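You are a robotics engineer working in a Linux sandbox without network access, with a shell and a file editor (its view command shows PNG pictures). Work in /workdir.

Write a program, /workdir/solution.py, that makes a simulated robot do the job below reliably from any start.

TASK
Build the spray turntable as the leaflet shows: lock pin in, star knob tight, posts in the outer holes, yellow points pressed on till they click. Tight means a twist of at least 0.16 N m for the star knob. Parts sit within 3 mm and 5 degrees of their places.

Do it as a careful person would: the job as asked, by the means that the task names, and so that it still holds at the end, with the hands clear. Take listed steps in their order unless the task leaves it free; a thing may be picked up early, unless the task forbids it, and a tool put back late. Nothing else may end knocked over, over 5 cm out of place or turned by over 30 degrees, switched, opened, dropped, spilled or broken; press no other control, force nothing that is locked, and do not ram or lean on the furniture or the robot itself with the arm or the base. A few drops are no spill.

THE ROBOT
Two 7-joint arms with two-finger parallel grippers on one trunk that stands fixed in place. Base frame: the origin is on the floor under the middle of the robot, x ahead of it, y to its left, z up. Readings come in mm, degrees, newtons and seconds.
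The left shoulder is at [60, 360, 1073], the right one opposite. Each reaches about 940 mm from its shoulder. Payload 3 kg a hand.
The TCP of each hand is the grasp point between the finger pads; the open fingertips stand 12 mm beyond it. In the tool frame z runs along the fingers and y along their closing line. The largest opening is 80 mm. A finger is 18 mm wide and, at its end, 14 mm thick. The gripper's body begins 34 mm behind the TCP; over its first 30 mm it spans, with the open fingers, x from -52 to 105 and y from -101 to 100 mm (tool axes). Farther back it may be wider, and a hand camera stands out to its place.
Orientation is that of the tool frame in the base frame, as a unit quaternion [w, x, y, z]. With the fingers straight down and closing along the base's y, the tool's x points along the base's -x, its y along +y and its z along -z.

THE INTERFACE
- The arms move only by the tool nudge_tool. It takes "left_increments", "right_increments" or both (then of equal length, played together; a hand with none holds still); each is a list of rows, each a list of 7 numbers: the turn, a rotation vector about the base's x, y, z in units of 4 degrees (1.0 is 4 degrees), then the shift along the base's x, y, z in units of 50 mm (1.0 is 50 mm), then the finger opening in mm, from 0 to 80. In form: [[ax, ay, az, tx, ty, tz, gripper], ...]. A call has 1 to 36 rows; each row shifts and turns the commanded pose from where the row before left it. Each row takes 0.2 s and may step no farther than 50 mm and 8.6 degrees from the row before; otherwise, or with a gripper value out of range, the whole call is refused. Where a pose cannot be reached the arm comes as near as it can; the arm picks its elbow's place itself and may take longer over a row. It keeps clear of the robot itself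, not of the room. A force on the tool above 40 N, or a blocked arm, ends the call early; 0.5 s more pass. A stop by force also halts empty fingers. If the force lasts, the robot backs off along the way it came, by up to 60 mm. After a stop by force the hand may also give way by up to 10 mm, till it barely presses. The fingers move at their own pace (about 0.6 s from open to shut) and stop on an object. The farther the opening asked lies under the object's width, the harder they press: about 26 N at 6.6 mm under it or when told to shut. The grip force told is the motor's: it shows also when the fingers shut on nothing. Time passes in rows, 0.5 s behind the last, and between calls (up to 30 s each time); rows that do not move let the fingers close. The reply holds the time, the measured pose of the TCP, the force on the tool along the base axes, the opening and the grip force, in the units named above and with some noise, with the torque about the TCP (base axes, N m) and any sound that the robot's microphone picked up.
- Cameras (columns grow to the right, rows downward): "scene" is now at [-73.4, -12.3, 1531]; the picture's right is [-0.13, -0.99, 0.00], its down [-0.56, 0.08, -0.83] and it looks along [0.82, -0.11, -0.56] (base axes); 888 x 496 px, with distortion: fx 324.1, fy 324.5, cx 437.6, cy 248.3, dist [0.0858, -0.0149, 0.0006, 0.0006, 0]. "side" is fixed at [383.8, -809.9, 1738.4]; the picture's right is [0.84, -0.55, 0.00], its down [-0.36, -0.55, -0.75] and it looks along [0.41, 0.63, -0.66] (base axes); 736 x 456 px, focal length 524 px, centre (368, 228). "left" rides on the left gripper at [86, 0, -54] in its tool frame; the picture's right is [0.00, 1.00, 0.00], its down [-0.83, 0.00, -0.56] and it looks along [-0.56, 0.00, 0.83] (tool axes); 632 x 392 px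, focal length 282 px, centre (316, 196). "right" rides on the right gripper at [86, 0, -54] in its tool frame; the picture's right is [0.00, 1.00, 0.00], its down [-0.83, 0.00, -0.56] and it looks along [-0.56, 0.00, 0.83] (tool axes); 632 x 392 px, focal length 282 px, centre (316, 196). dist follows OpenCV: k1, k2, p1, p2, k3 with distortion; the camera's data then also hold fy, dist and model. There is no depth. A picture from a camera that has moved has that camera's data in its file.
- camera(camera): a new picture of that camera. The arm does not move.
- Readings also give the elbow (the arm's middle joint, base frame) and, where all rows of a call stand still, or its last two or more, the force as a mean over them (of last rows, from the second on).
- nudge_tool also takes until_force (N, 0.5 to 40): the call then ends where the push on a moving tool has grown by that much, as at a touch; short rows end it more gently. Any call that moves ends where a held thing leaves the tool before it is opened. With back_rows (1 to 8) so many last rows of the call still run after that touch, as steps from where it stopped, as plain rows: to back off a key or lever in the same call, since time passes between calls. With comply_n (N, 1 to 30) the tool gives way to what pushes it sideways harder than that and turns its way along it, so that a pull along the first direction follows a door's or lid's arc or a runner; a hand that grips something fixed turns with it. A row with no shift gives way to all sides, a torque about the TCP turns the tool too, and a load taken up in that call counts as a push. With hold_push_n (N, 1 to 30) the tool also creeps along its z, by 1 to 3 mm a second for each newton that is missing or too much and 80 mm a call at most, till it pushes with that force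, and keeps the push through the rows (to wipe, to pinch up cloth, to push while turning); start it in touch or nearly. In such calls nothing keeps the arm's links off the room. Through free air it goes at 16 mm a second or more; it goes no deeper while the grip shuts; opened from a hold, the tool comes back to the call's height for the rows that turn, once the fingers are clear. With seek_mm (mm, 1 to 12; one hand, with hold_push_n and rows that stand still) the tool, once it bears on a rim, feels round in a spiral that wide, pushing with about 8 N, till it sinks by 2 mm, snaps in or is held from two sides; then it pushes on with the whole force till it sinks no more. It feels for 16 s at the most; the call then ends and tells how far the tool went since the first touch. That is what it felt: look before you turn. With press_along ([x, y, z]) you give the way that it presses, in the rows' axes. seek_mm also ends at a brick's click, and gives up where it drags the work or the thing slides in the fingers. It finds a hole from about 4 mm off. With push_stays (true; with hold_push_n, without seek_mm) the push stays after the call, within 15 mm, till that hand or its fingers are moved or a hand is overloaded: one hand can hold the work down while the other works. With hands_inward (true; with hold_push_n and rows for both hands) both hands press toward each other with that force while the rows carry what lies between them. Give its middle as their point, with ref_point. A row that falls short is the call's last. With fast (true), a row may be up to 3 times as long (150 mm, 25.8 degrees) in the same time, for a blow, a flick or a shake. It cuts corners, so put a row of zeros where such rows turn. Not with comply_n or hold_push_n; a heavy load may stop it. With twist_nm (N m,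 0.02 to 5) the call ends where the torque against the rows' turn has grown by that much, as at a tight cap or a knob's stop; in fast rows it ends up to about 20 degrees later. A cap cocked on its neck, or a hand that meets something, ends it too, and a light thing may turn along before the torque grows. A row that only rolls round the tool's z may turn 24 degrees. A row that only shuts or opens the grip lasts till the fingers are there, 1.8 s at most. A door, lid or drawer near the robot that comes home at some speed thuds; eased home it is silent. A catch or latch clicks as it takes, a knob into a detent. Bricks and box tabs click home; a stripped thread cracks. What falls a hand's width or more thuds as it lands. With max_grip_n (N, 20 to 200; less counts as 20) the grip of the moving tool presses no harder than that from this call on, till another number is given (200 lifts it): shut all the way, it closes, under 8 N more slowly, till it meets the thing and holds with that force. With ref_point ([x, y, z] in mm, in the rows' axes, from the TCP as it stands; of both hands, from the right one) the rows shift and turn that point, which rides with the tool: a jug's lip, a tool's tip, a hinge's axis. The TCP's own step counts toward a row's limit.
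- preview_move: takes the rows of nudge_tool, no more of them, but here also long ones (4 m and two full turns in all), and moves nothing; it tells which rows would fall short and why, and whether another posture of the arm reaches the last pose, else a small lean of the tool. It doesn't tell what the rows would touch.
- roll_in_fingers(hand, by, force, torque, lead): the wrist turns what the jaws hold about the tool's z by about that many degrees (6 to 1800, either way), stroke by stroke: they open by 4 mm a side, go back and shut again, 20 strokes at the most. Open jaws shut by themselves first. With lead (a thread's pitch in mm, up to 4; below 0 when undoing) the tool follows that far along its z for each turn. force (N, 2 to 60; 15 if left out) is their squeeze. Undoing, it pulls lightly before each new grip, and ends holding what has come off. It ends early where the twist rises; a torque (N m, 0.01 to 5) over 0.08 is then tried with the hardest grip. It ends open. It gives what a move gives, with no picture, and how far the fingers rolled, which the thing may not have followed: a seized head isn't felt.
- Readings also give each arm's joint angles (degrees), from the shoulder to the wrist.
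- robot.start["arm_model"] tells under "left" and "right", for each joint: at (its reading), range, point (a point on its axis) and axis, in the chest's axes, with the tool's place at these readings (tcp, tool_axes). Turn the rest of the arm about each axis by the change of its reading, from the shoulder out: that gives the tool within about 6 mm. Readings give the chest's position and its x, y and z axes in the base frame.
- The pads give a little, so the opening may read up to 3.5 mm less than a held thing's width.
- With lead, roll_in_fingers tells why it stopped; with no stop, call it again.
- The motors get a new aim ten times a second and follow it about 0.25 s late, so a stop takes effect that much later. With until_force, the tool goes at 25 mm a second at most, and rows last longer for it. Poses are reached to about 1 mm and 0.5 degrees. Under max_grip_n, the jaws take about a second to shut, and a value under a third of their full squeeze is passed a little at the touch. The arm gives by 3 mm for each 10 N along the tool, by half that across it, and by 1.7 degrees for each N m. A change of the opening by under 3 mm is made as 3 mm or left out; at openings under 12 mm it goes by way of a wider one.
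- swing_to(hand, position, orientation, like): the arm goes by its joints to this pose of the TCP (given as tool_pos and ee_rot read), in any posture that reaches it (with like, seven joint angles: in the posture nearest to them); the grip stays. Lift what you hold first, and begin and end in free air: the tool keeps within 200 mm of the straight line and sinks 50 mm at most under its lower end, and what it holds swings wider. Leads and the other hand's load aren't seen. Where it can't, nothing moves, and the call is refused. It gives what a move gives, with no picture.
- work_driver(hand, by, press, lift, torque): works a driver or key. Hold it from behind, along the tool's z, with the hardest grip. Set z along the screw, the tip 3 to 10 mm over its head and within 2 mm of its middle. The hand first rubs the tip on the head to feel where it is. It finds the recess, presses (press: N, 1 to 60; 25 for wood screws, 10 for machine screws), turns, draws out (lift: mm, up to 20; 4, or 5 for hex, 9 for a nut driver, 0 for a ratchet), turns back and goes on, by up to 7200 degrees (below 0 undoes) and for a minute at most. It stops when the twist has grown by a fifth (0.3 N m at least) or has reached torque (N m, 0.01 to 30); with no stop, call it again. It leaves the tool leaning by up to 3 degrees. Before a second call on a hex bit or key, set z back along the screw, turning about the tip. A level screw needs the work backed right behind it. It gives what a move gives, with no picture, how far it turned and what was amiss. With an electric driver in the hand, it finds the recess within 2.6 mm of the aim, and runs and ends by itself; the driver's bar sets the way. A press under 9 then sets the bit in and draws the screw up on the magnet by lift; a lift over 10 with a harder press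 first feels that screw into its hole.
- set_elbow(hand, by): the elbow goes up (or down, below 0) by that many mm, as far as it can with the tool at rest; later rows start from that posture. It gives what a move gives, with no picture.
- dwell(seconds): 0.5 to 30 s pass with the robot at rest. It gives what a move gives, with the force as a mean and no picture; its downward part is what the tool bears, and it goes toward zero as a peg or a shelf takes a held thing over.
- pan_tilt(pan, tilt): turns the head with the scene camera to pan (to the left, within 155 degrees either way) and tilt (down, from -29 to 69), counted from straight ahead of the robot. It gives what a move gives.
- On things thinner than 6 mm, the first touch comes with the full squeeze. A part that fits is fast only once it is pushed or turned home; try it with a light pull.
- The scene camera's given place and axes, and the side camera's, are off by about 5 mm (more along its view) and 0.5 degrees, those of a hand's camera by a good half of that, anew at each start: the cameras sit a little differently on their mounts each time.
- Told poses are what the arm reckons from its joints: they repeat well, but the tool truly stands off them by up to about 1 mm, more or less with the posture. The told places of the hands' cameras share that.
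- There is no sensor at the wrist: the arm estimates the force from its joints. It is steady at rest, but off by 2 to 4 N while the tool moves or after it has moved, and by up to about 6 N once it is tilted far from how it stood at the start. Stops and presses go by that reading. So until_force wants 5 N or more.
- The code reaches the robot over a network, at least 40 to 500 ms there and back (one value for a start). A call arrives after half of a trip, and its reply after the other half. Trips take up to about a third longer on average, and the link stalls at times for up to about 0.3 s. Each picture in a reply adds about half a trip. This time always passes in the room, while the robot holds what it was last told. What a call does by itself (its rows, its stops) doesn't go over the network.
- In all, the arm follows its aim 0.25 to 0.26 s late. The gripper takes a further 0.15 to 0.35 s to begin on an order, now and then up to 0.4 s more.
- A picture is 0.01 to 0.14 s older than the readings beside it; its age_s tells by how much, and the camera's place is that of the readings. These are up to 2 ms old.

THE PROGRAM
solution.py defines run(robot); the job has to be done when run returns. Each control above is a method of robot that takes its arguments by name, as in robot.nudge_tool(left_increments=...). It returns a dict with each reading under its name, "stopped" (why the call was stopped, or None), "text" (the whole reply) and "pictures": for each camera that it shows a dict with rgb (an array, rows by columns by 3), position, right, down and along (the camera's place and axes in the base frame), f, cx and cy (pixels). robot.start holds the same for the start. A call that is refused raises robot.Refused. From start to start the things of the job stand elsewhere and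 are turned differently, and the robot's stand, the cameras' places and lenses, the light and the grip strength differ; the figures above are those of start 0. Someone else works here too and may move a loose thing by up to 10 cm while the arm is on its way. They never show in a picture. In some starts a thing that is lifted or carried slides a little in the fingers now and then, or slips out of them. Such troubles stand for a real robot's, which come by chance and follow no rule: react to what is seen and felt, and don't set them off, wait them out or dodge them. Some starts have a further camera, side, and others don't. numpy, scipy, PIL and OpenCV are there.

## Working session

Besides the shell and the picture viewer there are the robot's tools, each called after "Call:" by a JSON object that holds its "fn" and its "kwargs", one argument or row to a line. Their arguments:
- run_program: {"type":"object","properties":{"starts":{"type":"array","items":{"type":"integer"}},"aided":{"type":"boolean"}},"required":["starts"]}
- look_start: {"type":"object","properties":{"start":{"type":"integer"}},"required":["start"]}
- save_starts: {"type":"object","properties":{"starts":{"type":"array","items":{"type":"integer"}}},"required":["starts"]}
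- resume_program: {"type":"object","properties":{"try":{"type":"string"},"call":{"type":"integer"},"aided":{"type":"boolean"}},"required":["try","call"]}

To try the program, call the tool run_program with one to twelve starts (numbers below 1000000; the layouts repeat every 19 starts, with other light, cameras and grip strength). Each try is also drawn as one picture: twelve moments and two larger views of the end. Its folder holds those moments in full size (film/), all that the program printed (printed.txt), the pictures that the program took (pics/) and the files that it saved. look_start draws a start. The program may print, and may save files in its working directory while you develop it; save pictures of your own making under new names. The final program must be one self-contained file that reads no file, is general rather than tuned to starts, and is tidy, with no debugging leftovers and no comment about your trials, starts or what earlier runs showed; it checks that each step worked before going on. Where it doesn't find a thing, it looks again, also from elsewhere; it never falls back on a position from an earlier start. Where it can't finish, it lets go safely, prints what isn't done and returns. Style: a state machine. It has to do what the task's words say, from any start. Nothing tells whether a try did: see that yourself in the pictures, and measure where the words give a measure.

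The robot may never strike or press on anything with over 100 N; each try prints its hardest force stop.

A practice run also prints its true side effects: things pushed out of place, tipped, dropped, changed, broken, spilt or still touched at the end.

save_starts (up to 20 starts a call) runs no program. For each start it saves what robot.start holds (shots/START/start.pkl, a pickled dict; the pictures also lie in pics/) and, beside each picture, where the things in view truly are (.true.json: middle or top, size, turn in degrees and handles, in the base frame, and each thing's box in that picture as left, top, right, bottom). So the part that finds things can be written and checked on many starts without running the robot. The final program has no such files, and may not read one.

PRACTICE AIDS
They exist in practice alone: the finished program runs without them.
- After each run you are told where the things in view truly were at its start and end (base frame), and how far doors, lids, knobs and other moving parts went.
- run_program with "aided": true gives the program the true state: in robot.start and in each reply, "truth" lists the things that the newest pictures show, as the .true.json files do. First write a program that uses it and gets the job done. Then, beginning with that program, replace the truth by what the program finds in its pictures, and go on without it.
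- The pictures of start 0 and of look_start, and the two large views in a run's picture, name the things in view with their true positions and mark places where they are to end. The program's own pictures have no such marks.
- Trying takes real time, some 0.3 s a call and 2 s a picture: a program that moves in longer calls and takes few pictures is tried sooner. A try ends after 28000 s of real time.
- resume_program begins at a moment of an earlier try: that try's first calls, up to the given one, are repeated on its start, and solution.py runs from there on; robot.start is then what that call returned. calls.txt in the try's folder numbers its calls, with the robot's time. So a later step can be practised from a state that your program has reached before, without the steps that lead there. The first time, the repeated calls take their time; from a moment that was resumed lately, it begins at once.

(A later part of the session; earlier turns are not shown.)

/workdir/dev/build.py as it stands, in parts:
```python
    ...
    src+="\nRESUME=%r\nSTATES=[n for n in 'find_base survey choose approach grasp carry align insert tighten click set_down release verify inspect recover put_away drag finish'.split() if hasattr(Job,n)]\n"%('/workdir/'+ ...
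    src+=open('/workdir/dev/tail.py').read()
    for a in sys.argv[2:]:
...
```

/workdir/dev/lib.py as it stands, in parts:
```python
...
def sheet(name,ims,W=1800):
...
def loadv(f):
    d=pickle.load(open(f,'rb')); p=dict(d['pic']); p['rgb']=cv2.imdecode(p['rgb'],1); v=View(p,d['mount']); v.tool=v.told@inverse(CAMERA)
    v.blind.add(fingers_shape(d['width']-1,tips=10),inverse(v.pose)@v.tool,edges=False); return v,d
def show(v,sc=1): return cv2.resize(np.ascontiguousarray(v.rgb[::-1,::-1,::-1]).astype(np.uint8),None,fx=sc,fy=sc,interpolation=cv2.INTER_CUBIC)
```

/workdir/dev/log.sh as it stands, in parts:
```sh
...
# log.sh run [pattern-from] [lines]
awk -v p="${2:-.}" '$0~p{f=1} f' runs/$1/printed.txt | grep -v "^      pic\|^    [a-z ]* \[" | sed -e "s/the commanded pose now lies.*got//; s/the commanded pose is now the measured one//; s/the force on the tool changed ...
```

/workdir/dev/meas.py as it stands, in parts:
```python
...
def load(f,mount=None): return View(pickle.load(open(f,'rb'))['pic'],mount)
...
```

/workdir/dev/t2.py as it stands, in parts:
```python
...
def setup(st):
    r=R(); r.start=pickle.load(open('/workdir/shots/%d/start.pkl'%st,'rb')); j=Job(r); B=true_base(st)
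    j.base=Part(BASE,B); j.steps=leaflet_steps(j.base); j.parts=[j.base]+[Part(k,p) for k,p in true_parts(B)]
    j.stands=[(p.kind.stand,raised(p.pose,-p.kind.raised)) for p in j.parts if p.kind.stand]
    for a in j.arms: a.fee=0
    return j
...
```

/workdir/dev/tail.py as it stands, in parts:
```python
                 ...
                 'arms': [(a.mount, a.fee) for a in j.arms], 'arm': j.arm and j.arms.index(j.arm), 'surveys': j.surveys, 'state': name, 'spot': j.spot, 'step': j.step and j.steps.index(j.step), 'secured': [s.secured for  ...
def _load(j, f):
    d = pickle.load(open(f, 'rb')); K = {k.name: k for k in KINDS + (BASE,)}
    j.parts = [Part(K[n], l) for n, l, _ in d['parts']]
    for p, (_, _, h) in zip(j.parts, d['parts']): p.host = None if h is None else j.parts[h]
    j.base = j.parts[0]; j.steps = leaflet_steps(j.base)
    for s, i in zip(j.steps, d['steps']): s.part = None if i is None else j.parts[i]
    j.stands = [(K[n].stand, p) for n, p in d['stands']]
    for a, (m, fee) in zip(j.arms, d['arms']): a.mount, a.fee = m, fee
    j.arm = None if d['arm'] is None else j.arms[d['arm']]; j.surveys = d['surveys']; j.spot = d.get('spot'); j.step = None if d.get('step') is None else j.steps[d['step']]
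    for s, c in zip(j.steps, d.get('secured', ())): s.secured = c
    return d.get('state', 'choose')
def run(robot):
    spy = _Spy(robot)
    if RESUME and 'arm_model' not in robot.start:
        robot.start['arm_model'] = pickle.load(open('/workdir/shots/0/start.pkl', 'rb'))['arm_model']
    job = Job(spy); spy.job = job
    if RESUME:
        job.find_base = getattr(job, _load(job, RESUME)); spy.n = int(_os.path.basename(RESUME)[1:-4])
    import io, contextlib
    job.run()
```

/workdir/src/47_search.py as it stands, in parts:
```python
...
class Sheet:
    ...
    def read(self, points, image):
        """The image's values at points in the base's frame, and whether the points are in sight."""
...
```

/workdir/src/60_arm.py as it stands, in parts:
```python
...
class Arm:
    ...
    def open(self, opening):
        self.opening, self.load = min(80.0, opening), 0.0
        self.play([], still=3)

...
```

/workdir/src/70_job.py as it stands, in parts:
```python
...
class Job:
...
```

```bash
cd /workdir; grep -v "^      pic" runs/013_start0/printed.txt | sed -e "s/the commanded pose now lies.*got//; s/the commanded pose is now the measured one//; s/the force on the tool changed by as much as was asked/TOUCH/" | cut -c1-230 | head -150
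```

```text
[0 t0 c1.2] find_base 
[60 t85 c14.7] survey 
    platter [126.07 315.1   17.86] lean 0 err [0.76 0.4  0.05] tilt 0
    roller [-78.83 327.06  14.  ] lean 90 err [0.84 0.03 0.21] tilt 90
    roller [-79.02 268.98  14.  ] lean 90 err [ 0.74 -0.05  0.2 ] tilt 90
    roller [-79.03 210.74  14.  ] lean 90 err [ 0.83 -0.29  0.2 ] tilt 90
    roller [-78.8  385.58  14.  ] lean 90 err [0.77 0.55 0.21] tilt 90
    star knob [ -9.55 262.04  13.4 ] lean 0 err [0.22 0.12 0.6 ] tilt 0
    post [ -85.12 -274.18   23.  ] lean 0 err [0.52 0.78 0.19] tilt 0
    post [ -28.89 -274.57   23.  ] lean 0 err [0.75 0.48 0.19] tilt 0
    post [  27.68 -274.92   23.  ] lean 0 err [1.32 0.22 0.18] tilt 0
    post [  83.94 -275.13   23.  ] lean 0 err [1.58 0.11 0.18] tilt 0
    point [ -84.41 -210.46   17.  ] lean 0 err [1.12 1.5  0.19] tilt 0
    point [ -28.   -211.06   17.  ] lean 0 err [57.54  0.99  0.19] tilt 0
    point [  28.41 -211.4    17.  ] lean 0 err [113.95   0.74   0.18] tilt 0
    point [  89.35 -210.02    8.69] lean 118 err [174.89   2.22  -8.13] tilt 0
    lock pin [ -8.9  199.41  24.  ] lean 0 err [ 0.98 -0.51  0.2 ] tilt 0
    bushing [ -9.1  385.15  20.  ] lean 0 err [0.47 0.23 0.2 ] tilt 0
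    washer [ -9.01 326.91   9.  ] lean 0 err [ 0.66 -0.01  0.2 ] tilt 0
    long arm [  49.73 -395.77    9.01] lean 0 err [ 0.56 -0.59  0.19] tilt 0
    short arm [  14.97 -335.53    9.01] lean 0 err [ 0.71 -0.41  0.19] tilt 0
  SEARCH platter 0.55; roller 0.62; roller 0.61; roller 0.60; roller 0.65; star knob 0.60; post 0.49; post 0.49; post 0.54; post 0.57; point 0.62; point 0.55; point 0.59; point 0.44; lock pin 0.00; lock pin 0.55; bushing 0.63; was
    base [755.2  -84.9  976.19] yaw 0.09 left [ 0.45 -0.2   4.31 -0.11 -0.19  0.23] right [ 0.11 -0.52 -1.53 -0.43 -0.1   0.35]
[60 t85 c1.0] choose == roller 1 in its fork: right cost 8.2 grip [5.42 0.   0.96] yaw -0 lean 10 -> yaw -2 lean 22 mounting True
      approach q0.67 d [-0.05  1.02  0.  ] r [ 0.   0.  -0.6]
[63 t104 c0.2] approach err [0.78 0.73 0.2 ] tilt 90
[72 t118 c0.0] grasp w 27.2 gf 26 q [39. 44.  1. 66. -8. 63. 44.]
[75 t123 c0.1] carry 
      sight_held q0.66 d [-0.45  0.15  0.21] r [ 0.   -0.14 -0.01]
      sight_held q0.74 d [-1.02  0.06  0.42] r [ 0.02 -0.45  0.05]
      sight_host q0.37 d [-0.74  1.11 -0.04] r [-0.   -0.   -0.39]
[78 t126 c0.1] align inhand [ 0.43  0.22 -0.23 -0.01 -0.13 -0.03] seat [-0.74  0.69 -0.04]
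      #79 ['until_force'] ["stopped in row 12 (right hand): TOUCH; "] [816.4, -87.6, 1026.8] [-0.9, -3.2, 0.8]
      sight_held q0.56 d [-0.01 -0.08  0.01] r [-0.    0.05  0.02]
      sight_held q0.56 d [-0.87 -0.13  0.25] r [-0.   0.1  0. ]
[81 t131 c0.1] insert inhand [ 0.43  0.14 -0.27 -0.01 -0.08 -0.04] seat [-0.74  0.69 -0.04] at [ 0.24 -1.37  1.99] q [12. 43.  8. 68. 13. 55. 13.]
[84 t137 c0.0] release 
      sight_host q0.38 d [-0.71  1.01  0.02] r [-0.   -0.   -0.45]
      verify q0.64 d [0.88 0.06 0.58] r [-0.01  0.01 -0.43]
roller 1 in its fork: off by [0.9 0.1 0.6], share 0.64
[85 t137 c0.1] verify 
[85 t137 c0.4] choose == roller 2 in its fork: left cost 4.0 grip [5.42 0.   0.96] yaw 1 lean 10 -> yaw -91 lean 14 mounting True
      approach q0.61 d [ 0.08 -0.19  0.  ] r [-0.    0.   -0.67]
[90 t150 c0.3] approach err [0.86 0.36 0.21] tilt 90
[100 t166 c0.0] grasp w 27.2 gf 26 q [  8.  12.  -2. 118.  -0.  41.   6.]
[103 t172 c0.1] carry 
      sight_held q0.59 d [-0.09  0.3   0.63] r [-0.24 -0.   -0.04]
      sight_held q0.58 d [-0.2   0.95  0.94] r [-0.81 -0.01 -0.11]
      sight_host q0.42 d [ 0.27 -0.14 -0.02] r [ 0.   -0.   -0.02]
[108 t177 c0.1] align inhand [ 0.21  0.02 -0.68 -0.   -0.24 -0.01] seat [ 0.3  -0.14 -0.02]
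      sight_held q0.47 d [-0.08 -0.12  0.06] r [-0.32 -0.   -0.03]
      sight_held q0.43 d [-0.27  2.34  0.71] r [0.28 0.01 0.14]
[110 t182 c0.1] insert inhand [ 0.11 -0.05 -0.74 -0.   -0.57 -0.03] seat [ 0.3  -0.14 -0.02] at [-0.03 -0.41  0.69] q [ 17.  43.  16.  69.  -8.  56. -59.]
[113 t188 c0.0] release 
      sight_host q0.40 d [ 0.12 -0.33  0.1 ] r [-0. -0.  0.]
      verify q0.59 d [0.05 0.13 0.57] r [-0.14 -0.01 -0.27]
roller 2 in its fork: off by [0.  0.1 0.6], share 0.59
[114 t188 c0.1] verify 
[114 t188 c0.4] choose == roller 3 in its fork: right cost 6.2 grip [2.82 0.   1.03] yaw 0 lean 20 -> yaw 90 lean 20 mounting True
      approach q0.70 d [-0.33  0.89  0.  ] r [ 0.   0.  -1.3]
[119 t204 c0.3] approach err [0.41 0.83 0.21] tilt 90
[125 t214 c0.0] grasp w 27.4 gf 26 q [ 33.  52.  20.  58. -34.  61.  59.]
[128 t222 c0.1] carry 
      sight_held q0.61 d [-0.09 -0.65  0.71] r [-0.18  0.    0.01]
      sight_held q0.64 d [-0.14 -1.49  0.95] r [-0.82  0.01  0.12]
      sight_host q0.41 d [-0.03 -0.22 -0.  ] r [-0.    0.   -0.39]
[133 t228 c0.1] align inhand [ 0.36  0.09 -0.89 -0.    0.18 -0.01] seat [-0.45 -0.22 -0.  ]
      sight_held q0.46 d [ 0.12 -0.13  0.01] r [-0.08 -0.    0.02]
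      sight_held q0.50 d [-0.1  -1.96  0.25] r [-0.43  0.01  0.02]
[135 t233 c0.1] insert inhand [ 0.47 -0.03 -0.95 -0.01  0.26 -0.03] seat [-0.45 -0.22 -0.  ] at [0.19 0.68 0.12] q [-23.  43.  49.  83. -13.  60. -68.]
[138 t238 c0.0] release 
      sight_host q0.40 d [ 0.03 -0.08 -0.  ] r [ 0.    0.   -0.34]
      verify q0.74 d [-0.3   0.01  0.56] r [ 0.06  0.   -0.05]
roller 3 in its fork: off by [-0.3  0.   0.6], share 0.74
[139 t238 c0.1] verify 
[139 t238 c0.1] choose == roller 4 in its fork: left cost 2.3 grip [2.95 0.   0.52] yaw -0 lean 10 -> yaw 0 lean 10 mounting True
      approach q0.66 d [-0.55  0.34  0.  ] r [ 0.    0.   -0.02]
[144 t251 c0.3] approach err [0.29 0.37 0.21] tilt 90
[150 t262 c0.0] grasp w 27.2 gf 26 q [ -1.  14.  12. 116.  -8.  41.  16.]
[153 t268 c0.1] carry 
      sight_held q0.38 d [1.22 0.18 0.32] r [ 0.02 -2.23  0.01]
      sight_held q0.71 d [-0.27  0.01  1.56] r [-0.    0.17  0.  ]
      sight_host q0.39 d [-0.02  0.4   0.08] r [-0.    0.    0.04]
[155 t270 c0.1] align inhand [-0.02  0.01 -1.58 -0.    0.17 -0.  ] seat [-0.02  0.36  0.08]
      sight_held q0.53 d [-0.38  0.02  0.11] r [ 0.   -0.1   0.01]
      sight_held q0.52 d [-0.9   0.03  0.22] r [-0.    0.17  0.04]
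[157 t275 c0.1] insert inhand [ 0.34  0.04 -1.75 -0.    0.07 -0.01] seat [-0.02  0.36  0.08] at [-0.39 -0.22  1.13] q [ 26.  42.  15.  70. -18.  62.  44.]
[160 t280 c0.0] release 
      sight_host q0.39 d [0.11 0.08 0.11] r [-0.   -0.    0.01]
      verify q0.71 d [-0.1   0.47  0.77] r [ 0.01  0.08 -0.56]
roller 4 in its fork: off by [-0.1  0.5  0.8], share 0.71
[161 t280 c0.1] verify 
[161 t280 c1.2] choose == bushing on the spindle: left cost 7.3 grip [ 0.  0. 40.] yaw -11 lean 20 -> yaw -30 lean 20 mounting True
      approach q0.67 d [ 0.26  0.01 -0.  ] r [-0.    0.    0.01]
[164 t287 c0.1] approach err [0.74 0.24 0.2 ] tilt 0
[172 t299 c0.0] grasp w 21.1 gf 26 q [ -6.  19.  12. 108.  -3.  33.  -5.]
[175 t306 c0.1] carry 
      sight_held q0.75 d [-0.97  0.49  0.74] r [ 0.8   1.47 -0.  ]
      sight_host q0.49 d [ 0.03  0.57 -0.2 ] r [0.   0.   0.03]
[181 t312 c0.1] align inhand [-0.32 -0.03 -0.65  0.03  1.68 -0.01] seat [ 0.03  0.57 -0.2 ]
      sight_held q0.51 d [ 0.54 -0.02 -0.03] r [-0.32 -0.53 -0.  ]
      sight_held q0.55 d [ 0.56 -0.07  0.09] r [-0.89 -1.07 -0.01]
[184 t323 c0.1] insert inhand [-0.35  0.23 -0.6   0.05  1.05 -0.02] seat [ 0.03  0.57 -0.2 ] at [ 0.4  -0.25  0.33] q [ 23.  44.  16.  65. -15.  51.  10.]
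[187 t328 c0.0] release 
      sight_host q0.45 d [-0.2   0.14 -0.21] r [0.   0.   0.05]
      verify q0.67 d [0.25 0.02 1.56] r [-0.93 -1.04  0.  ]
bushing on the spindle: off by [0.2 0.  1.6], share 0.67
[188 t328 c0.1] verify 
[188 t328 c0.6] choose == platter on the bushing: left cost 9.2 grip [-2.75  0.   29.76] yaw -0 lean 30 -> yaw 0 lean 30 mounting True
      sight_host q0.47 d [-0.31 -0.17 -0.23] r [0. 0. 0.]
      approach q0.41 d [0.1  0.06 0.  ] r [ 0.  -0.  -0.1]
[194 t337 c0.4] approach err [0.86 0.46 0.05] tilt 0
[200 t347 c0.0] grasp w 51.7 gf 26 q [  4.  42.   7.  76. -16.  33.  19.]
[203 t355 c0.1] carry 
      sight_held q0.43 d [-0.58 -0.09  0.64] r [-0.03 -0.56 -0.05]
      sight_held q0.42 d [-0.82 -0.03  0.67] r [-0.04 -0.51 -0.08]
      sight_held q0.42 d [-0.82 -0.03  0.67] r [-0.04 -0.51 -0.08]
[205 t358 c0.7] align inhand [ 0.45 -0.07 -0.96  0.05 -0.56  0.03] seat [-0.31 -0.17 -0.23]
      #206 ['until_force'] ["stopped in row 36 (left hand): TOUCH; "] [753.8, -84.8, 1054.3] [-0.2, -1.0, -1.0]
      sight_held q0.44 d [-0.16  0.06  0.1 ] r [-0.01 -0.03 -0.1 ]
      sight_held q0.47 d [-0.83  0.07  0.11] r [-0.02  0.    0.12]
      sight_held q0.47 d [-0.83  0.07  0.11] r [-0.02  0.    0.12]
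[207 t366 c0.7] insert inhand [ 0.55  0.   -1.14  0.11 -0.59  0.11] seat [-0.31 -0.17 -0.23] at [0.69 0.32 3.3 ] q [ 31.  42.   6.  68. -28.  49.  49.]
[210 t371 c0.0] release 
      sight_host q0.53 d [1.33 0.23 0.03] r [-0.    0.    0.01]
      verify q0.49 d [-1.87  0.08  3.03] r [ 0.11 -0.1  -0.08]
platter on the bushing: off by [-1.9  0.1  3. ], share 0.49
verify: the platter is not seen to be home
[212 t374 c0.0] recover 
[226 t399 c3.1] survey 
    point [  83.3  -214.09   17.  ] lean 0 err [168.84  -1.85   0.18] tilt 0
    lock pin [ -7.66 202.6   24.  ] lean 0 err [2.22 2.68 0.2 ] tilt 0
  SEARCH platter 0.00; platter 0.00; platter 0.00; platter 0.09; platter 0.00; platter 0.10; point 0.53; lock pin 0.00; lock pin 0.75 missing ['platter']
    base [755.2  -84.9  976.19] yaw 0.09 left [ 0.45 -0.2   4.31 -0.11 -0.19  0.23] right [ 0.11 -0.52 -1.53 -0.43 -0.1   0.35]
[270 t465 c13.0] survey 
    post [  27.67 -276.83   23.  ] lean 0 err [ 1.32 -1.69  0.18] tilt 0
    post [ -24.34 -288.02    9.85] lean 90 err [  5.32 -12.96 -12.96] tilt 0
  SEARCH platter 0.03; platter 0.06; platter 0.00; platter 0.00; platter 0.07; platter 0.00; post 0.70; post 0.00; post 0.49; washer 0.11; washer 0.10; washer 0.00; washer 0.12; washer 0.13; washer 0.09 missing ['platter', 'washer
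    base [755.2  -84.9  976.19] yaw 0.09 left [ 0.45 -0.2   4.31 -0.11 -0.19  0.23] right [ 0.11 -0.52 -1.53 -0.43 -0.1   0.35]
[270 t465 c0.0] choose 
[314 t539 c17.5] survey 
    post [ -81.65 -287.63    9.85] lean 90 err [  4.01 -12.67 -12.96] tilt 0
    post [ -23.11 -285.56   13.63] lean 87 err [  6.54 -10.5   -9.18] tilt 0
    post [  32.79 -282.03   14.52] lean 131 err [ 6.44 -6.88 -8.3 ] tilt 0
    point [ -29.22 -211.84   19.27] lean 1 err [56.32  0.21  2.46] tilt 0
    point [  82.33 -212.42   19.23] lean 4 err [167.87  -0.18   2.41] tilt 0
  SEARCH platter 0.00; platter 0.00; platter 0.00; platter 0.00; platter 0.03; platter 0.00; post 0.45; post 0.00; post 0.00; post 0.38; post 0.00; post 0.00; post 0.22; post 0.41; post 0.00; post 0.35; point 0.40; point 0.39; poi
    base [755.2  -84.9  976.19] yaw 0.09 left [ 0.45 -0.2   4.31 -0.11 -0.19  0.23] right [ 0.11 -0.52 -1.53 -0.43 -0.1   0.35]
[314 t539 c0.0] choose 
[358 t617 c15.0] survey 
```

```bash
cd /workdir && cat dev/t4.py; ls runs/013_start0/*.pkl | grep -v "/v" | tr '\n' ' '; python3 - <<'EOF'
exec(open('/workdir/dev/lib.py').read())
ims=[]
for n in (207,211,218,222,226):
    v,d=loadv('runs/013_start0/v%03d.pkl'%n); ims.append(show(v,1))
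    print(n,[ (t['name'],t['centre'],t.get('tilt')) for t in d['truth'] if t['name'] in('platter','bronze bushing','nylon roller')])
for n in (40,48,52,56,60):
    try:
        v,d=loadv('runs/013_start0/v%03d.pkl'%n); ims.append(show(v,1))
    except Exception as e: print(e)
sheet('a',ims,1900)
EOF
ls runs/013_start0/v0*.pkl | tr '\n' ' '
```

```text
exec(open('/workdir/dev/lib.py').read())
for R in sys.argv[1:]:
    st=int(R.split('start')[1]); TB=true_base(st); R='runs/'+R+'/'
    sf=sorted(glob.glob(R+'s???.pkl'))[0]; n0=int(sf[-7:-4]); B=pickle.load(open(sf,'rb'))['parts'][0][1]
    vs=[loadv(f) for f in sorted(glob.glob(R+'v*.pkl')) if int(f[-7:-4])<=n0]; vs=[v for v,d in vs if d['mount'] is not None]
    t0=time.time(); S=Search(vs,B,[(LEAFLET,B),(BASE.shape,B)]); TP=true_parts(TB); print(R,len(vs),'%.1f'%(time.time()-t0))
    for k,n in ((PLATTER,1),(ROLLER,4),(KNOB,1),(POST,4),(CONE,4),(PIN,1),(BUSHING,1),(WASHER,1),(LONG_ARM,1),(SHORT_ARM,1)):
        DEBUG.clear(); DEBUG2.clear(); t0=time.time(); F=S.find(k,n)
        ok=[any(kk is k and alike(k,f.pose,p,4,12) for kk,p in TP) and f.on_stand==bool(k.stand) for f in F]
        print('  %-9s %.1fs'%(k.name,time.time()-t0),'OK ' if sum(ok)==n else 'BAD',' '.join('%.2f'%f.score for _,_,f in DEBUG))
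        if sum(ok)<n or min(f.score for f in F)<0.5:
            for e in sorted(DEBUG2,key=lambda e:-e[2])[:8]: print('       ',*e)
runs/013_start0/s060.pkl runs/013_start0/s085.pkl runs/013_start0/s1017.pkl runs/013_start0/s1105.pkl runs/013_start0/s114.pkl runs/013_start0/s139.pkl runs/013_start0/s161.pkl runs/013_start0/s188.pkl runs/013_start0/s270.pkl runs/013_start0/s314.pkl runs/013_start0/s358.pkl runs/013_start0/s407.pkl runs/013_start0/s493.pkl runs/013_start0/s537.pkl runs/013_start0/s605.pkl runs/013_start0/s667.pkl runs/013_start0/s755.pkl runs/013_start0/s817.pkl runs/013_start0/s905.pkl runs/013_start0/s969.pkl runs/013_start0/u000.pkl runs/013_start0/u1017.pkl runs/013_start0/u1039.pkl runs/013_start0/u1043.pkl runs/013_start0/u1059.pkl runs/013_start0/u1063.pkl runs/013_start0/u212.pkl runs/013_start0/u226.pkl runs/013_start0/u270.pkl runs/013_start0/u314.pkl runs/013_start0/u358.pkl runs/013_start0/u407.pkl runs/013_start0/u429.pkl runs/013_start0/u433.pkl runs/013_start0/u449.pkl runs/013_start0/u493.pkl runs/013_start0/u537.pkl runs/013_start0/u559.pkl runs/013_start0/u605.pkl runs/013_start0/u623.pkl runs/013_start0/u667.pkl runs/013_start0/u689.pkl runs/013_start0/u711.pkl runs/013_start0/u755.pkl runs/013_start0/u773.pkl runs/013_start0/u817.pkl runs/013_start0/u839.pkl runs/013_start0/u861.pkl runs/013_start0/u905.pkl runs/013_start0/u923.pkl runs/013_start0/u969.pkl 207 [('nylon roller', [755.0, -23.0, 1008.0], 90), ('nylon roller', [693.0, -85.0, 1008.0], 90), ('nylon roller', [755.0, -146.0, 1008.0], 90), ('nylon roller', [817.0, -85.0, 1008.0], 90), ('bronze bushing', [756.0, -85.0, 1012.0], 0), ('platter', [755.0, -85.0, 1042.0], 0)]
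211 [('nylon roller', [755.0, -23.0, 1008.0], 90), ('nylon roller', [693.0, -85.0, 1008.0], 90), ('nylon roller', [755.0, -146.0, 1008.0], 90), ('nylon roller', [817.0, -85.0, 1008.0], 90), ('bronze bushing', [755.0, -85.0, 1012.0], 0), ('platter', [755.0, -85.0, 1042.0], 0)]
218 [('nylon roller', [755.0, -23.0, 1008.0], 90), ('nylon roller', [693.0, -85.0, 1008.0], 90), ('nylon roller', [755.0, -146.0, 1008.0], 90), ('nylon roller', [817.0, -85.0, 1008.0], 90), ('bronze bushing', [755.0, -85.0, 1012.0], 0), ('platter', [755.0, -85.0, 1042.0], 0)]
222 [('nylon roller', [755.0, -23.0, 1008.0], 90), ('nylon roller', [693.0, -85.0, 1008.0], 90), ('nylon roller', [755.0, -146.0, 1008.0], 90), ('nylon roller', [817.0, -85.0, 1008.0], 90), ('bronze bushing', [755.0, -85.0, 1012.0], 0), ('platter', [755.0, -85.0, 1042.0], 0)]
226 [('nylon roller', [755.0, -23.0, 1008.0], 90), ('nylon roller', [693.0, -85.0, 1008.0], 90), ('nylon roller', [755.0, -146.0, 1008.0], 90), ('nylon roller', [817.0, -85.0, 1008.0], 90), ('bronze bushing', [755.0, -85.0, 1012.0], 0), ('platter', [755.0, -85.0, 1042.0], 0)]
runs/013_start0/v006.pkl runs/013_start0/v010.pkl runs/013_start0/v014.pkl runs/013_start0/v018.pkl runs/013_start0/v022.pkl runs/013_start0/v026.pkl runs/013_start0/v030.pkl runs/013_start0/v036.pkl runs/013_start0/v040.pkl runs/013_start0/v044.pkl runs/013_start0/v048.pkl runs/013_start0/v052.pkl runs/013_start0/v056.pkl runs/013_start0/v060.pkl runs/013_start0/v063.pkl runs/013_start0/v076.pkl runs/013_start0/v081.pkl runs/013_start0/v085.pkl runs/013_start0/v090.pkl 
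```

View /workdir/pics/a.png

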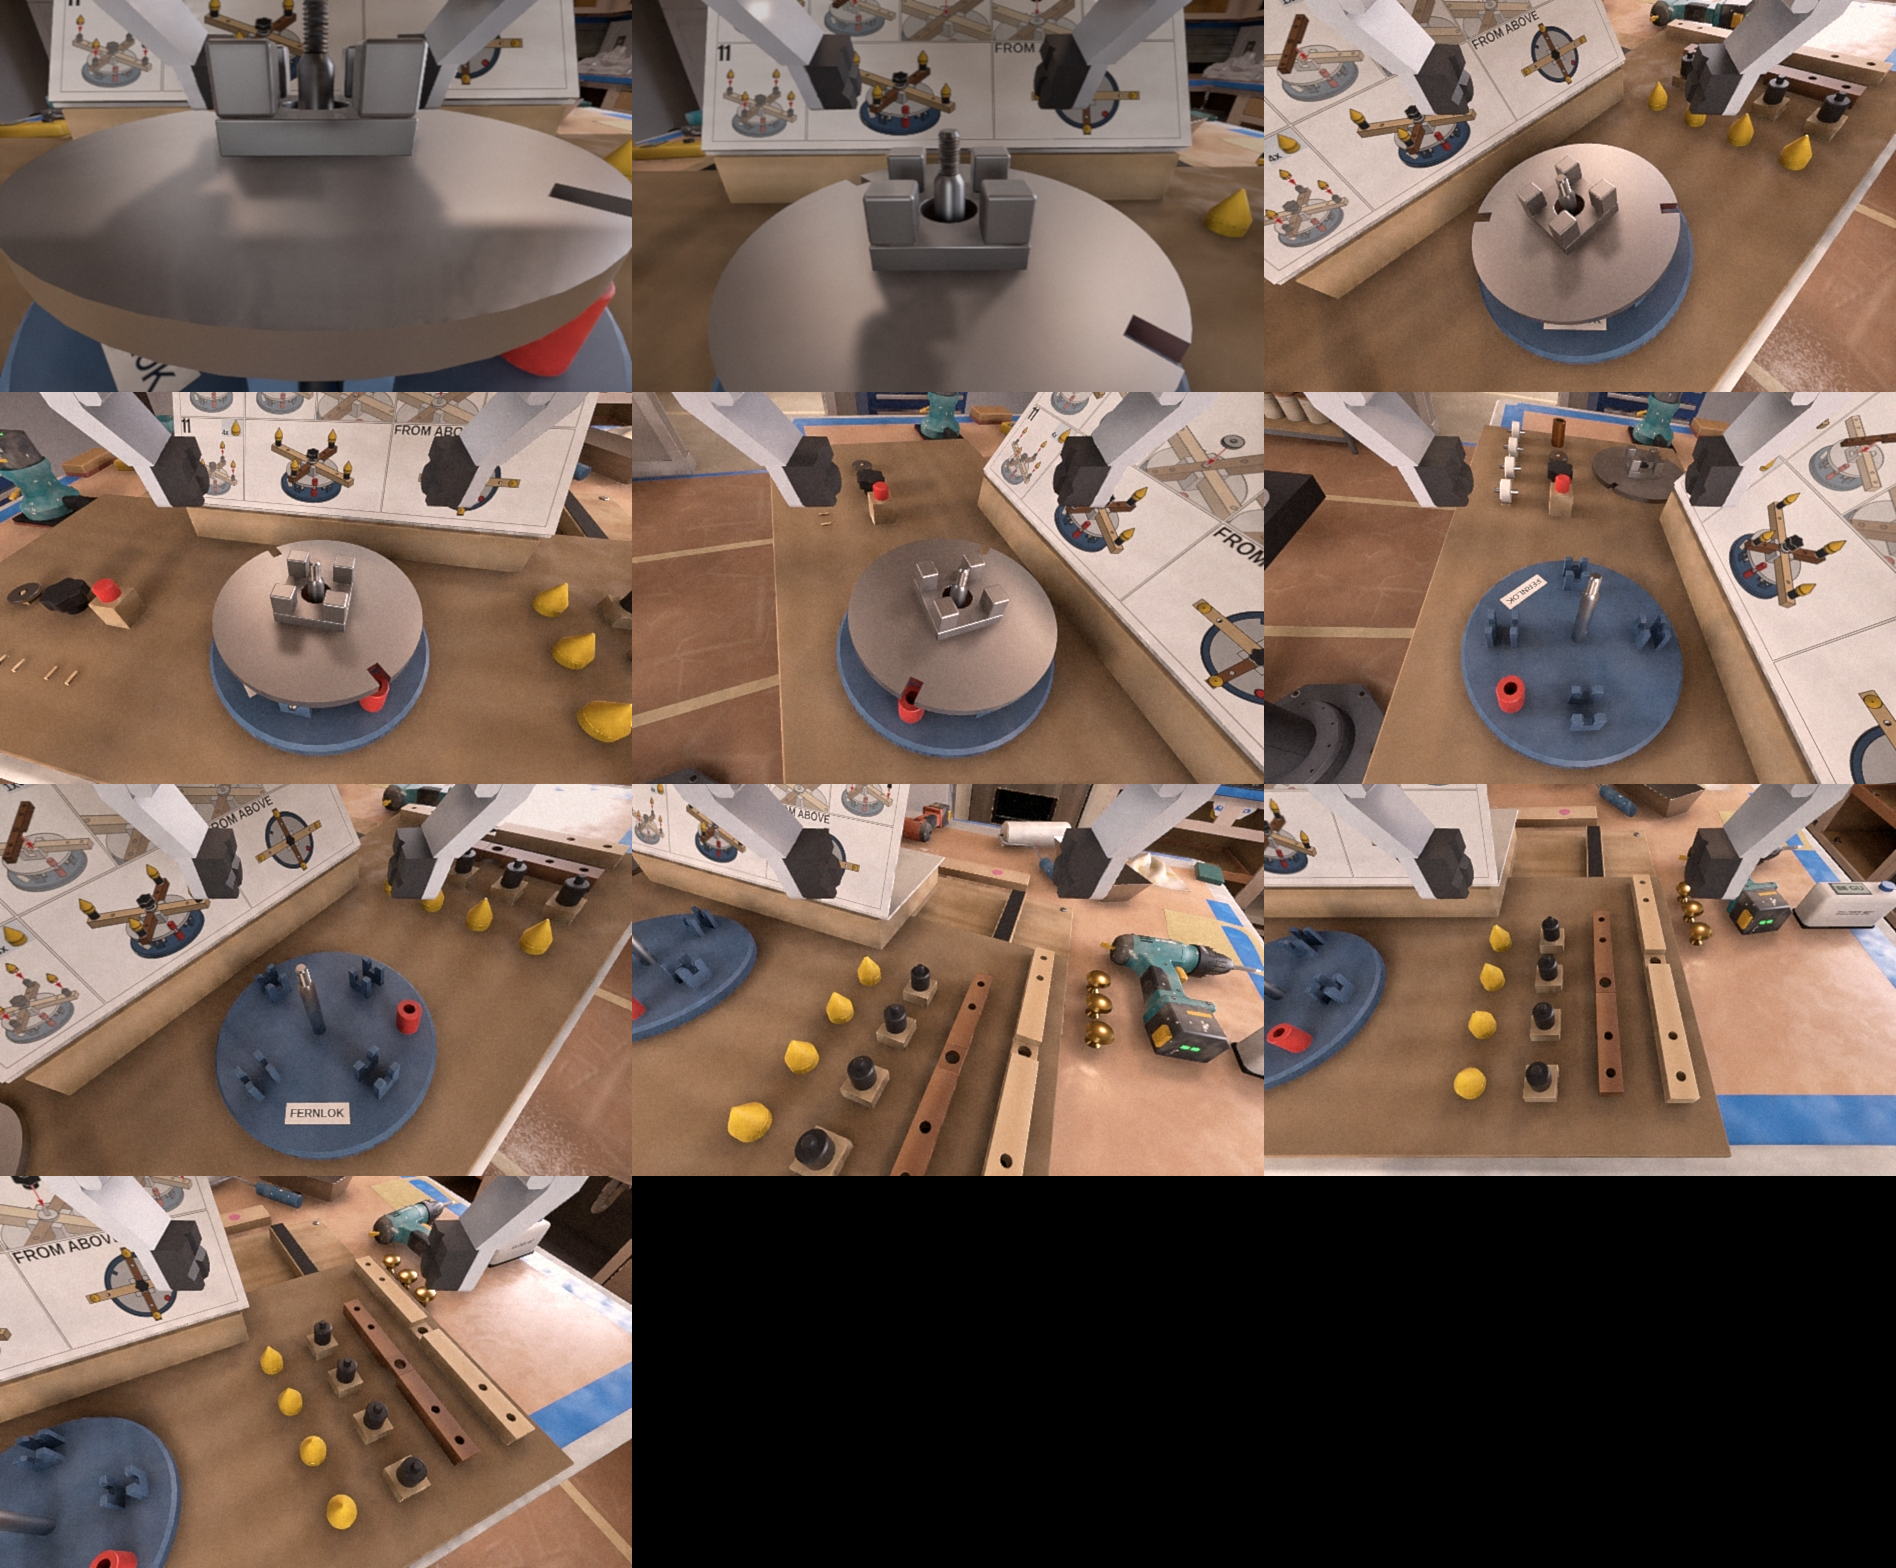

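```bash
cd /workdir && for r in runs/01[012]_start*; do echo $r; awk '/== platter/{f=1} /== lock/{f=0} f' $r/printed.txt | grep -v "pic \|sight_" | sed -e "s/the commanded pose now lies.*got//; s/the commanded pose is now the measured one//; s/the force on the tool changed by as much as was asked/TOUCH/" | cut -c1-200 | tail -9; python3 - <<EOF
import pickle,glob
f=sorted(glob.glob('$r/v???.pkl'))
z=[]
for x in f:
    d=pickle.load(open(x,'rb'))
    for t in d['truth'] or []:
        if t['name']=='platter' and t['centre'][2]>1000: z.append((int(x[-7:-4]),t['centre'][2]))
print(z[:12])
EOF
done
```

```text
runs/010_start1
[]
runs/011_start1
[181 t281 c0.1] carry 
[185 t284 c0.7] align inhand [ 0.01 -0.03 -1.15  0.02 -0.38  0.  ] seat [-0.11 -0.13 -0.39]
      #186 ['until_force'] ["stopped in row 24 (left hand): TOUCH; "] [604.5, -35.2, 1050.6] [0.5, -0.5, -4.2]
      #187 ['hold_push_n', 'seek_mm', 'press_along'] ['the left tool went since the first touch: [-1.1, 0.9, -2.7]', 'stopped in row 3 (left hand): it sank and bears again, or is held from two sides; 
[188 t302 c1.0] insert inhand [ 0.01  0.04 -1.19  0.04 -0.37  0.03] seat [-0.11 -0.13 -0.39] at [-1.1   0.43  1.45] q [ 22.  24.  17.  91.  -8.  67. -50.]
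[191 t307 c0.0] release 
      verify q0.61 d [-1.06  0.65  1.22] r [-0.22 -0.21 -0.58]
platter on the bushing: off by 1.8 mm, 0.3 degrees, share 0.61
[192 t307 c0.1] verify 
[(182, 1088.0), (188, 1040.0), (192, 1040.0), (195, 1040.0), (207, 1040.0), (215, 1040.0), (219, 1040.0), (224, 1040.0), (235, 1040.0), (242, 1040.0), (246, 1040.0), (249, 1040.0)]
runs/012_start0
[181 t312 c0.7] approach err [0.81 0.19 0.16] tilt 0
[189 t325 c0.0] grasp w 51.9 gf 26 q [  4.  43.   7.  75. -16.  33.  19.]
[192 t333 c0.1] carry 
[198 t340 c0.6] align inhand [ 0.42 -0.03 -1.66  0.07 -0.31 -0.05] seat [-0.29  0.35 -0.4 ]
[200 t346 c0.6] insert inhand [ 0.39 -0.05 -1.75  0.   -0.4  -0.08] seat [-0.29  0.35 -0.4 ] at [-0.06  0.24  1.  ] q [ 29.  42.   8.  68. -30.  48.  50.]
[203 t352 c0.0] release 
      verify q0.57 d [-1.72  0.31  0.78] r [-0.05 -0.19 -0.15]
platter on the bushing: off by 2.0 mm, 0.2 degrees, share 0.57
[204 t352 c0.1] verify 
[(193, 1101.0), (200, 1040.0), (204, 1040.0), (207, 1040.0), (219, 1040.0), (226, 1040.0), (230, 1040.0), (235, 1040.0), (246, 1040.0), (255, 1040.0), (259, 1040.0), (267, 1040.0)]
runs/012_start1
[187 t284 c0.0] grasp w 51.8 gf 39 q [ -5.  26.  14.  94.  -7.  61. -79.]
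[190 t291 c0.1] carry 
[192 t293 c0.7] align inhand [-0.33 -0.07 -0.83  0.14 -0.19  0.26] seat [-0.15 -0.21 -0.05]
      #193 ['until_force'] ["stopped in row 24 (left hand): TOUCH; "] [605.1, -35.1, 1046.8] [-0.1, -0.5, -0.5]
[194 t299 c0.7] insert inhand [-0.33  0.01 -0.88  0.14 -0.18  0.36] seat [-0.15 -0.21 -0.05] at [ 0.42 -0.17  0.71] q [ 15.  25.  25.  90. -11.  67. -48.]
[197 t304 c0.0] release 
      verify q0.63 d [ 0.17 -0.18  0.64] r [-0.2  -0.22  0.07]
platter on the bushing: off by 0.7 mm, 0.3 degrees, share 0.63
[198 t304 c0.1] verify 
[(191, 1101.0), (194, 1040.0), (198, 1040.0), (201, 1040.0), (211, 1040.0), (218, 1040.0), (222, 1040.0), (227, 1040.0), (239, 1040.0), (243, 1040.0), (247, 1040.0), (250, 1040.0)]
runs/012_start11
[]
runs/012_start2
[165 t317 c0.1] carry 
[171 t326 c0.8] align inhand [ 0.4  -0.01 -0.09  0.09 -0.2   0.03] seat [-0.03  0.26 -0.15]
      #172 ['until_force'] ["stopped in row 24 (right hand): TOUCH; "] [297.2, -558.7, 1049.6] [-0.3, -3.0, -3.2]
      #173 ['until_force'] ["stopped in row 3 (right hand): TOUCH; "] [297.2, -558.7, 1049.3] [-0.1, -2.7, -2.8]
[174 t334 c0.9] insert inhand [ 0.41  0.01 -0.11  0.1  -0.24  0.07] seat [-0.03  0.26 -0.15] at [-0.24 -0.71  1.27] q [-19. -46. -21. 160. -16.  65.  18.]
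[177 t340 c0.0] release 
      verify q0.66 d [ 0.65 -0.12  1.17] r [-0.02 -0.6   0.7 ]
platter on the bushing: off by 1.3 mm, 0.6 degrees, share 0.66
[178 t340 c0.1] verify 
[(166, 1102.0), (174, 1040.0), (178, 1040.0), (181, 1040.0), (193, 1040.0), (198, 1040.0), (202, 1040.0), (205, 1040.0), (214, 1040.0), (219, 1040.0), (221, 1040.0)]
```

```bash
cd /workdir && cat src/40_vision.py && cat > dev/t8.py <<'EOF'
# t8.py RUN Uindex... : replay surveys offline
exec(open('/workdir/dev/lib.py').read())
_t=open('/workdir/dev/tail.py').read(); exec(_t[_t.index('def _load'):_t.index('def run(robot)')])
class R_: pass
def survey_views(R,n0):
    marks=sorted(int(os.path.basename(f)[1:-4]) for f in glob.glob(R+'[su]*.pkl')); n1=min([m for m in marks if m>n0]+[99999])
    fs=sorted((int(os.path.basename(f)[1:-4]),f) for f in glob.glob(R+'v*.pkl'))
    vs=[loadv(f) for n,f in fs if n0<n<=n1]
    return [(v,d) for v,d in vs if d['mount'] is not None and d['state']=='survey'],n1
def job_at(R,f):
    st=int(R.rstrip('/').split('start')[1]); r=R_(); r.start=pickle.load(open('/workdir/shots/%d/start.pkl'%(st%19),'rb')); j=Job(r); _load(j,f); return j
EOF
python3 dev/t4.py 013_start0
```

```text
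# ----------------------------------------------------------------------------
# Pictures, and fitting shapes to their edges
# ----------------------------------------------------------------------------

def camera_pose(picture):
    pose = shift(*picture["position"])
    u, _, vt = np.linalg.svd(np.column_stack([picture["right"], picture["down"], picture["along"]]))
    pose[:3, :3] = u @ vt
    return pose


class View:
    """A picture with its camera; mount is the camera's true pose in its told one."""

    def __init__(self, picture, mount=None):
        rgb = np.ascontiguousarray(picture["rgb"][:, :, :3]).astype(np.float32)
        self.focal = np.array([picture["f"], picture.get("fy", picture["f"])])
        self.centre = np.array([picture["cx"], picture["cy"]]) - 0.5
        if picture.get("dist") is not None:
            lens = np.diag([*self.focal, 1.0])
            lens[:2, 2] = self.centre
            rgb = cv2.undistort(rgb, lens, np.array(picture["dist"], float))
        self.rgb = rgb
        self.tones = cv2.GaussianBlur(np.sqrt(rgb + 8), (0, 0), 0.6)
        self.size = np.array(rgb.shape[1::-1])
        self.told = camera_pose(picture)
        self.pose = self.told if mount is None else self.told @ mount
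        self.blind = Shape()

    def pixels(self, in_camera):
        return self.centre + self.focal * in_camera[..., :2] / np.maximum(in_camera[..., 2:], 1.0)

    def project(self, points):
        return self.pixels(carry(inverse(self.pose), points))

    def inside(self, pixels, border=4):
        return np.all((pixels > border) & (pixels < self.size - 1 - border), axis=-1)

    def on_level(self, pixels, z):
        pixels = np.asarray(pixels, float)
        flat = (pixels - self.centre) / self.focal
        rays = np.concatenate([flat, np.ones_like(flat[..., :1])], -1) @ self.pose[:3, :3].T
        return self.pose[:3, 3] + rays * (z - self.pose[2, 3]) / np.minimum(rays[..., 2:], -1e-3)

    def silhouette(self, shape, pose):
        mask = np.zeros(self.size[::-1], np.uint8)
        for _, _, corners in shape.solids:
            seen = carry(inverse(self.pose) @ pose, corners)
            if seen[:, 2].max() > 5:
                pixels = np.clip(self.pixels(seen), -5000, 5000)
                cv2.fillConvexPoly(mask, cv2.convexHull(np.int32(pixels * 8)), 1, shift=3)
        return mask > 0

    def edge_strength(self, pixels, normals, reach):
        """The colour gradient across each edge point, in half pixels out to the reach."""
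        steps = np.arange(-reach - 1, reach + 1.01, 0.5)
        across = pixels[:, None] + steps[:, None] * normals[:, None]
        along = normals[:, None, ::-1] * (1, -1)
        profile = sum(sample(self.tones, across + k * along) for k in (-0.8, 0, 0.8)) / 3
        slope = profile[:, 2:] - profile[:, :-2]
        grey = slope.mean(2, keepdims=True)
        return steps[1:-1], np.sqrt(grey[..., 0] ** 2 + 2.0 * ((slope - grey) ** 2).sum(2))


def sample(image, pixels):
    return cv2.remap(image, pixels.astype(np.float32), None, cv2.INTER_LINEAR, borderMode=cv2.BORDER_REPLICATE)


def visible_edges(view, shape, in_camera, screens=(), limit=700):
    """Edge points of a shape, their pixels and normals; screens are (shape, pose in the camera)."""
    eye = inverse(in_camera)[:3, 3]
    points, tangents = shape.outline(eye)
    seen = carry(in_camera, points)
    pixels = view.pixels(seen)
    along = view.pixels(seen + 0.1 * tangents @ in_camera[:3, :3].T) - pixels
    length = np.linalg.norm(along, axis=1) * seen[:, 2] / (0.1 * view.focal[0])
    keep = np.flatnonzero(view.inside(pixels) & (seen[:, 2] > 20) & (length > 0.3))
    keep = keep[::max(1, len(keep) // (2 * limit))]
    keep = keep[~shape.hides(eye, points[keep])]
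    keep = keep[~view.blind.hides(np.zeros(3), seen[keep], 0.0)]
    for screen, pose in screens:
        back = inverse(pose)
        keep = keep[~screen.hides(back[:3, 3], carry(back, seen[keep]), -0.1)]
    return points[keep], pixels[keep], unit(along[keep, ::-1] * (1, -1))


def nearest_edges(view, pixels, normals, reach):
    """How far each edge point has to go to meet an edge, and how clear that edge is (0 to 1)."""
    steps, strength = view.edge_strength(pixels, normals, reach)
    left, middle, right = strength[:, :-2], strength[:, 1:-1], strength[:, 2:]
    peaks = np.where((middle >= left) & (middle > right), middle, 0)
    best = (peaks / (peaks + 1.0) * np.exp(-(steps[1:-1] / reach) ** 2)).argmax(1)
    rows = np.arange(len(best))
    a, b, c = left[rows, best], middle[rows, best], right[rows, best]
    offset = steps[1:-1][best] + np.clip(0.25 * (c - a) / (2 * b - a - c + 1e-6), -0.25, 0.25)
    peak = peaks[rows, best]
    return offset, peak ** 2 / (peak ** 2 + 0.2 ** 2)


def fit(sights, start, spread, reaches=(6, 4, 3, 2, 2, 2)):
    """Fits values, known to lie about spread from start, to the edges in pictures.

    A sight is (view, shape, place, screens); place(values) is the shape's pose in the camera.
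    Returns the values, the share of edge points that found an edge (in the direction where
    it is least), and that share weighted by their number.
    """
    start, spread = np.array(start, float), np.array(spread, float)
    values, share = start.copy(), 0.0
    for reach in reaches:
        misses, slopes, clear, across = [], [], [], []
        for view, shape, place, screens in sights:
            points, pixels, normals = visible_edges(view, shape, place(values), screens)
            if len(points) < 8:
                continue
            offset, weight = nearest_edges(view, pixels, normals, reach)
            moved = [view.pixels(carry(place(values + 0.01 * e), points)) for e in np.eye(len(values))]
            slopes.append(np.column_stack([((m - pixels) * normals).sum(1) / 0.01 for m in moved]))
            misses.append(offset)
            clear.append(weight)
            across.append(normals)
        if not misses:
            return values, 0.0, 0.0
        misses, slopes, clear = np.concatenate(misses), np.vstack(slopes), np.concatenate(clear)
        step = np.zeros(len(values))
        for scale in reach * np.array([1.0, 0.6, 0.4, 0.3]):
            weight = clear / (1 + ((misses - slopes @ step) / scale) ** 2) ** 2
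            normal = slopes.T @ (slopes * weight[:, None]) + np.diag(spread ** -2)
            step = np.linalg.solve(normal, slopes.T @ (weight * misses) - (values - start) / spread ** 2)
        values = values + step
        met, across = clear * np.exp(-((misses - slopes @ step) / 0.9) ** 2), np.vstack(across)
        shares = np.linalg.solve(across.T @ across + 0.5 * np.eye(2), (across.T * met) @ across)
        share = float(np.linalg.eigvals(shares).real.min())
    return values, share, share * math.sqrt(len(clear))


runs/013_start0/ 18 0.3
  platter   5.4s BAD 0.04 0.00 0.00 0.00 0.00 0.00
        platter 0.0 0.23 0.24 0.08 True True False [107.34 173.07  26.77] 17
        platter 0.0 0.22 0.29 0.08 True True False [ 186.42 -224.95  148.4 ] 7
        platter 0.0 0.2 0.28 0.07 True False False [102.73 158.78   7.82] 0
        platter 0.0 0.12 0.48 0.45 True True False [187.47 206.03 137.53] 9
        platter 0.04 0.07 0.24 0.11 True False False [135.89 280.9    7.82] 0
  roller    8.3s BAD 0.00 0.00 0.00 0.00 0.00 0.00 0.04 0.05 0.12 0.00 0.02 0.00
        roller 0.0 0.35 0.72 0.09 True False False [-45.7   59.27  13.81] 90
        roller 0.0 0.3 0.85 0.07 True True False [-42.83  53.4    8.1 ] 25
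        roller 0.0 0.27 0.77 0.06 True False False [-43.39  59.01  13.81] 90
        roller 0.0 0.27 0.79 0.15 True True False [-45.21  52.6    9.9 ] 37
        roller 0.0 0.21 0.87 0.04 True True False [-35.95  47.77   8.25] 133
        roller 0.12 0.2 0.89 0.46 True True False [  5.51 -50.73  23.14] 64
        roller 0.0 0.2 0.89 0.51 True True False [  4.19 -45.04  19.85] 108
        roller 0.0 0.19 0.67 0.11 True False False [-45.03  57.41  13.02] 39
  star knob 1.0s OK  0.50
  post      2.4s OK  0.55 0.51 0.55 0.56
  point     2.5s OK  0.54 0.72 0.71 0.67
  lock pin  1.3s OK  0.00 0.68
  bushing   3.5s BAD 0.00 0.00 0.00 0.00 0.00 0.00
  washer    0.6s OK  0.61
  long arm  3.0s OK  0.53
  short arm 2.3s OK  0.46
        short arm 0.46 0.49 0.94 0.22 True False False [  20.88 -334.69    9.3 ] 0
        short arm 0.46 0.49 0.93 0.22 True False False [   9.09 -334.56    9.3 ] 0
        short arm 0.41 0.44 0.92 0.22 True False False [  20.77 -334.6     8.71] 180
        short arm 0.41 0.44 0.93 0.23 True False False [   8.98 -334.61    8.71] 180
        short arm 0.34 0.41 0.94 0.31 True False False [   8.39 -335.12   10.05] 90
        short arm 0.33 0.39 0.94 0.31 True False False [  20.21 -334.7    10.02] 90
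```

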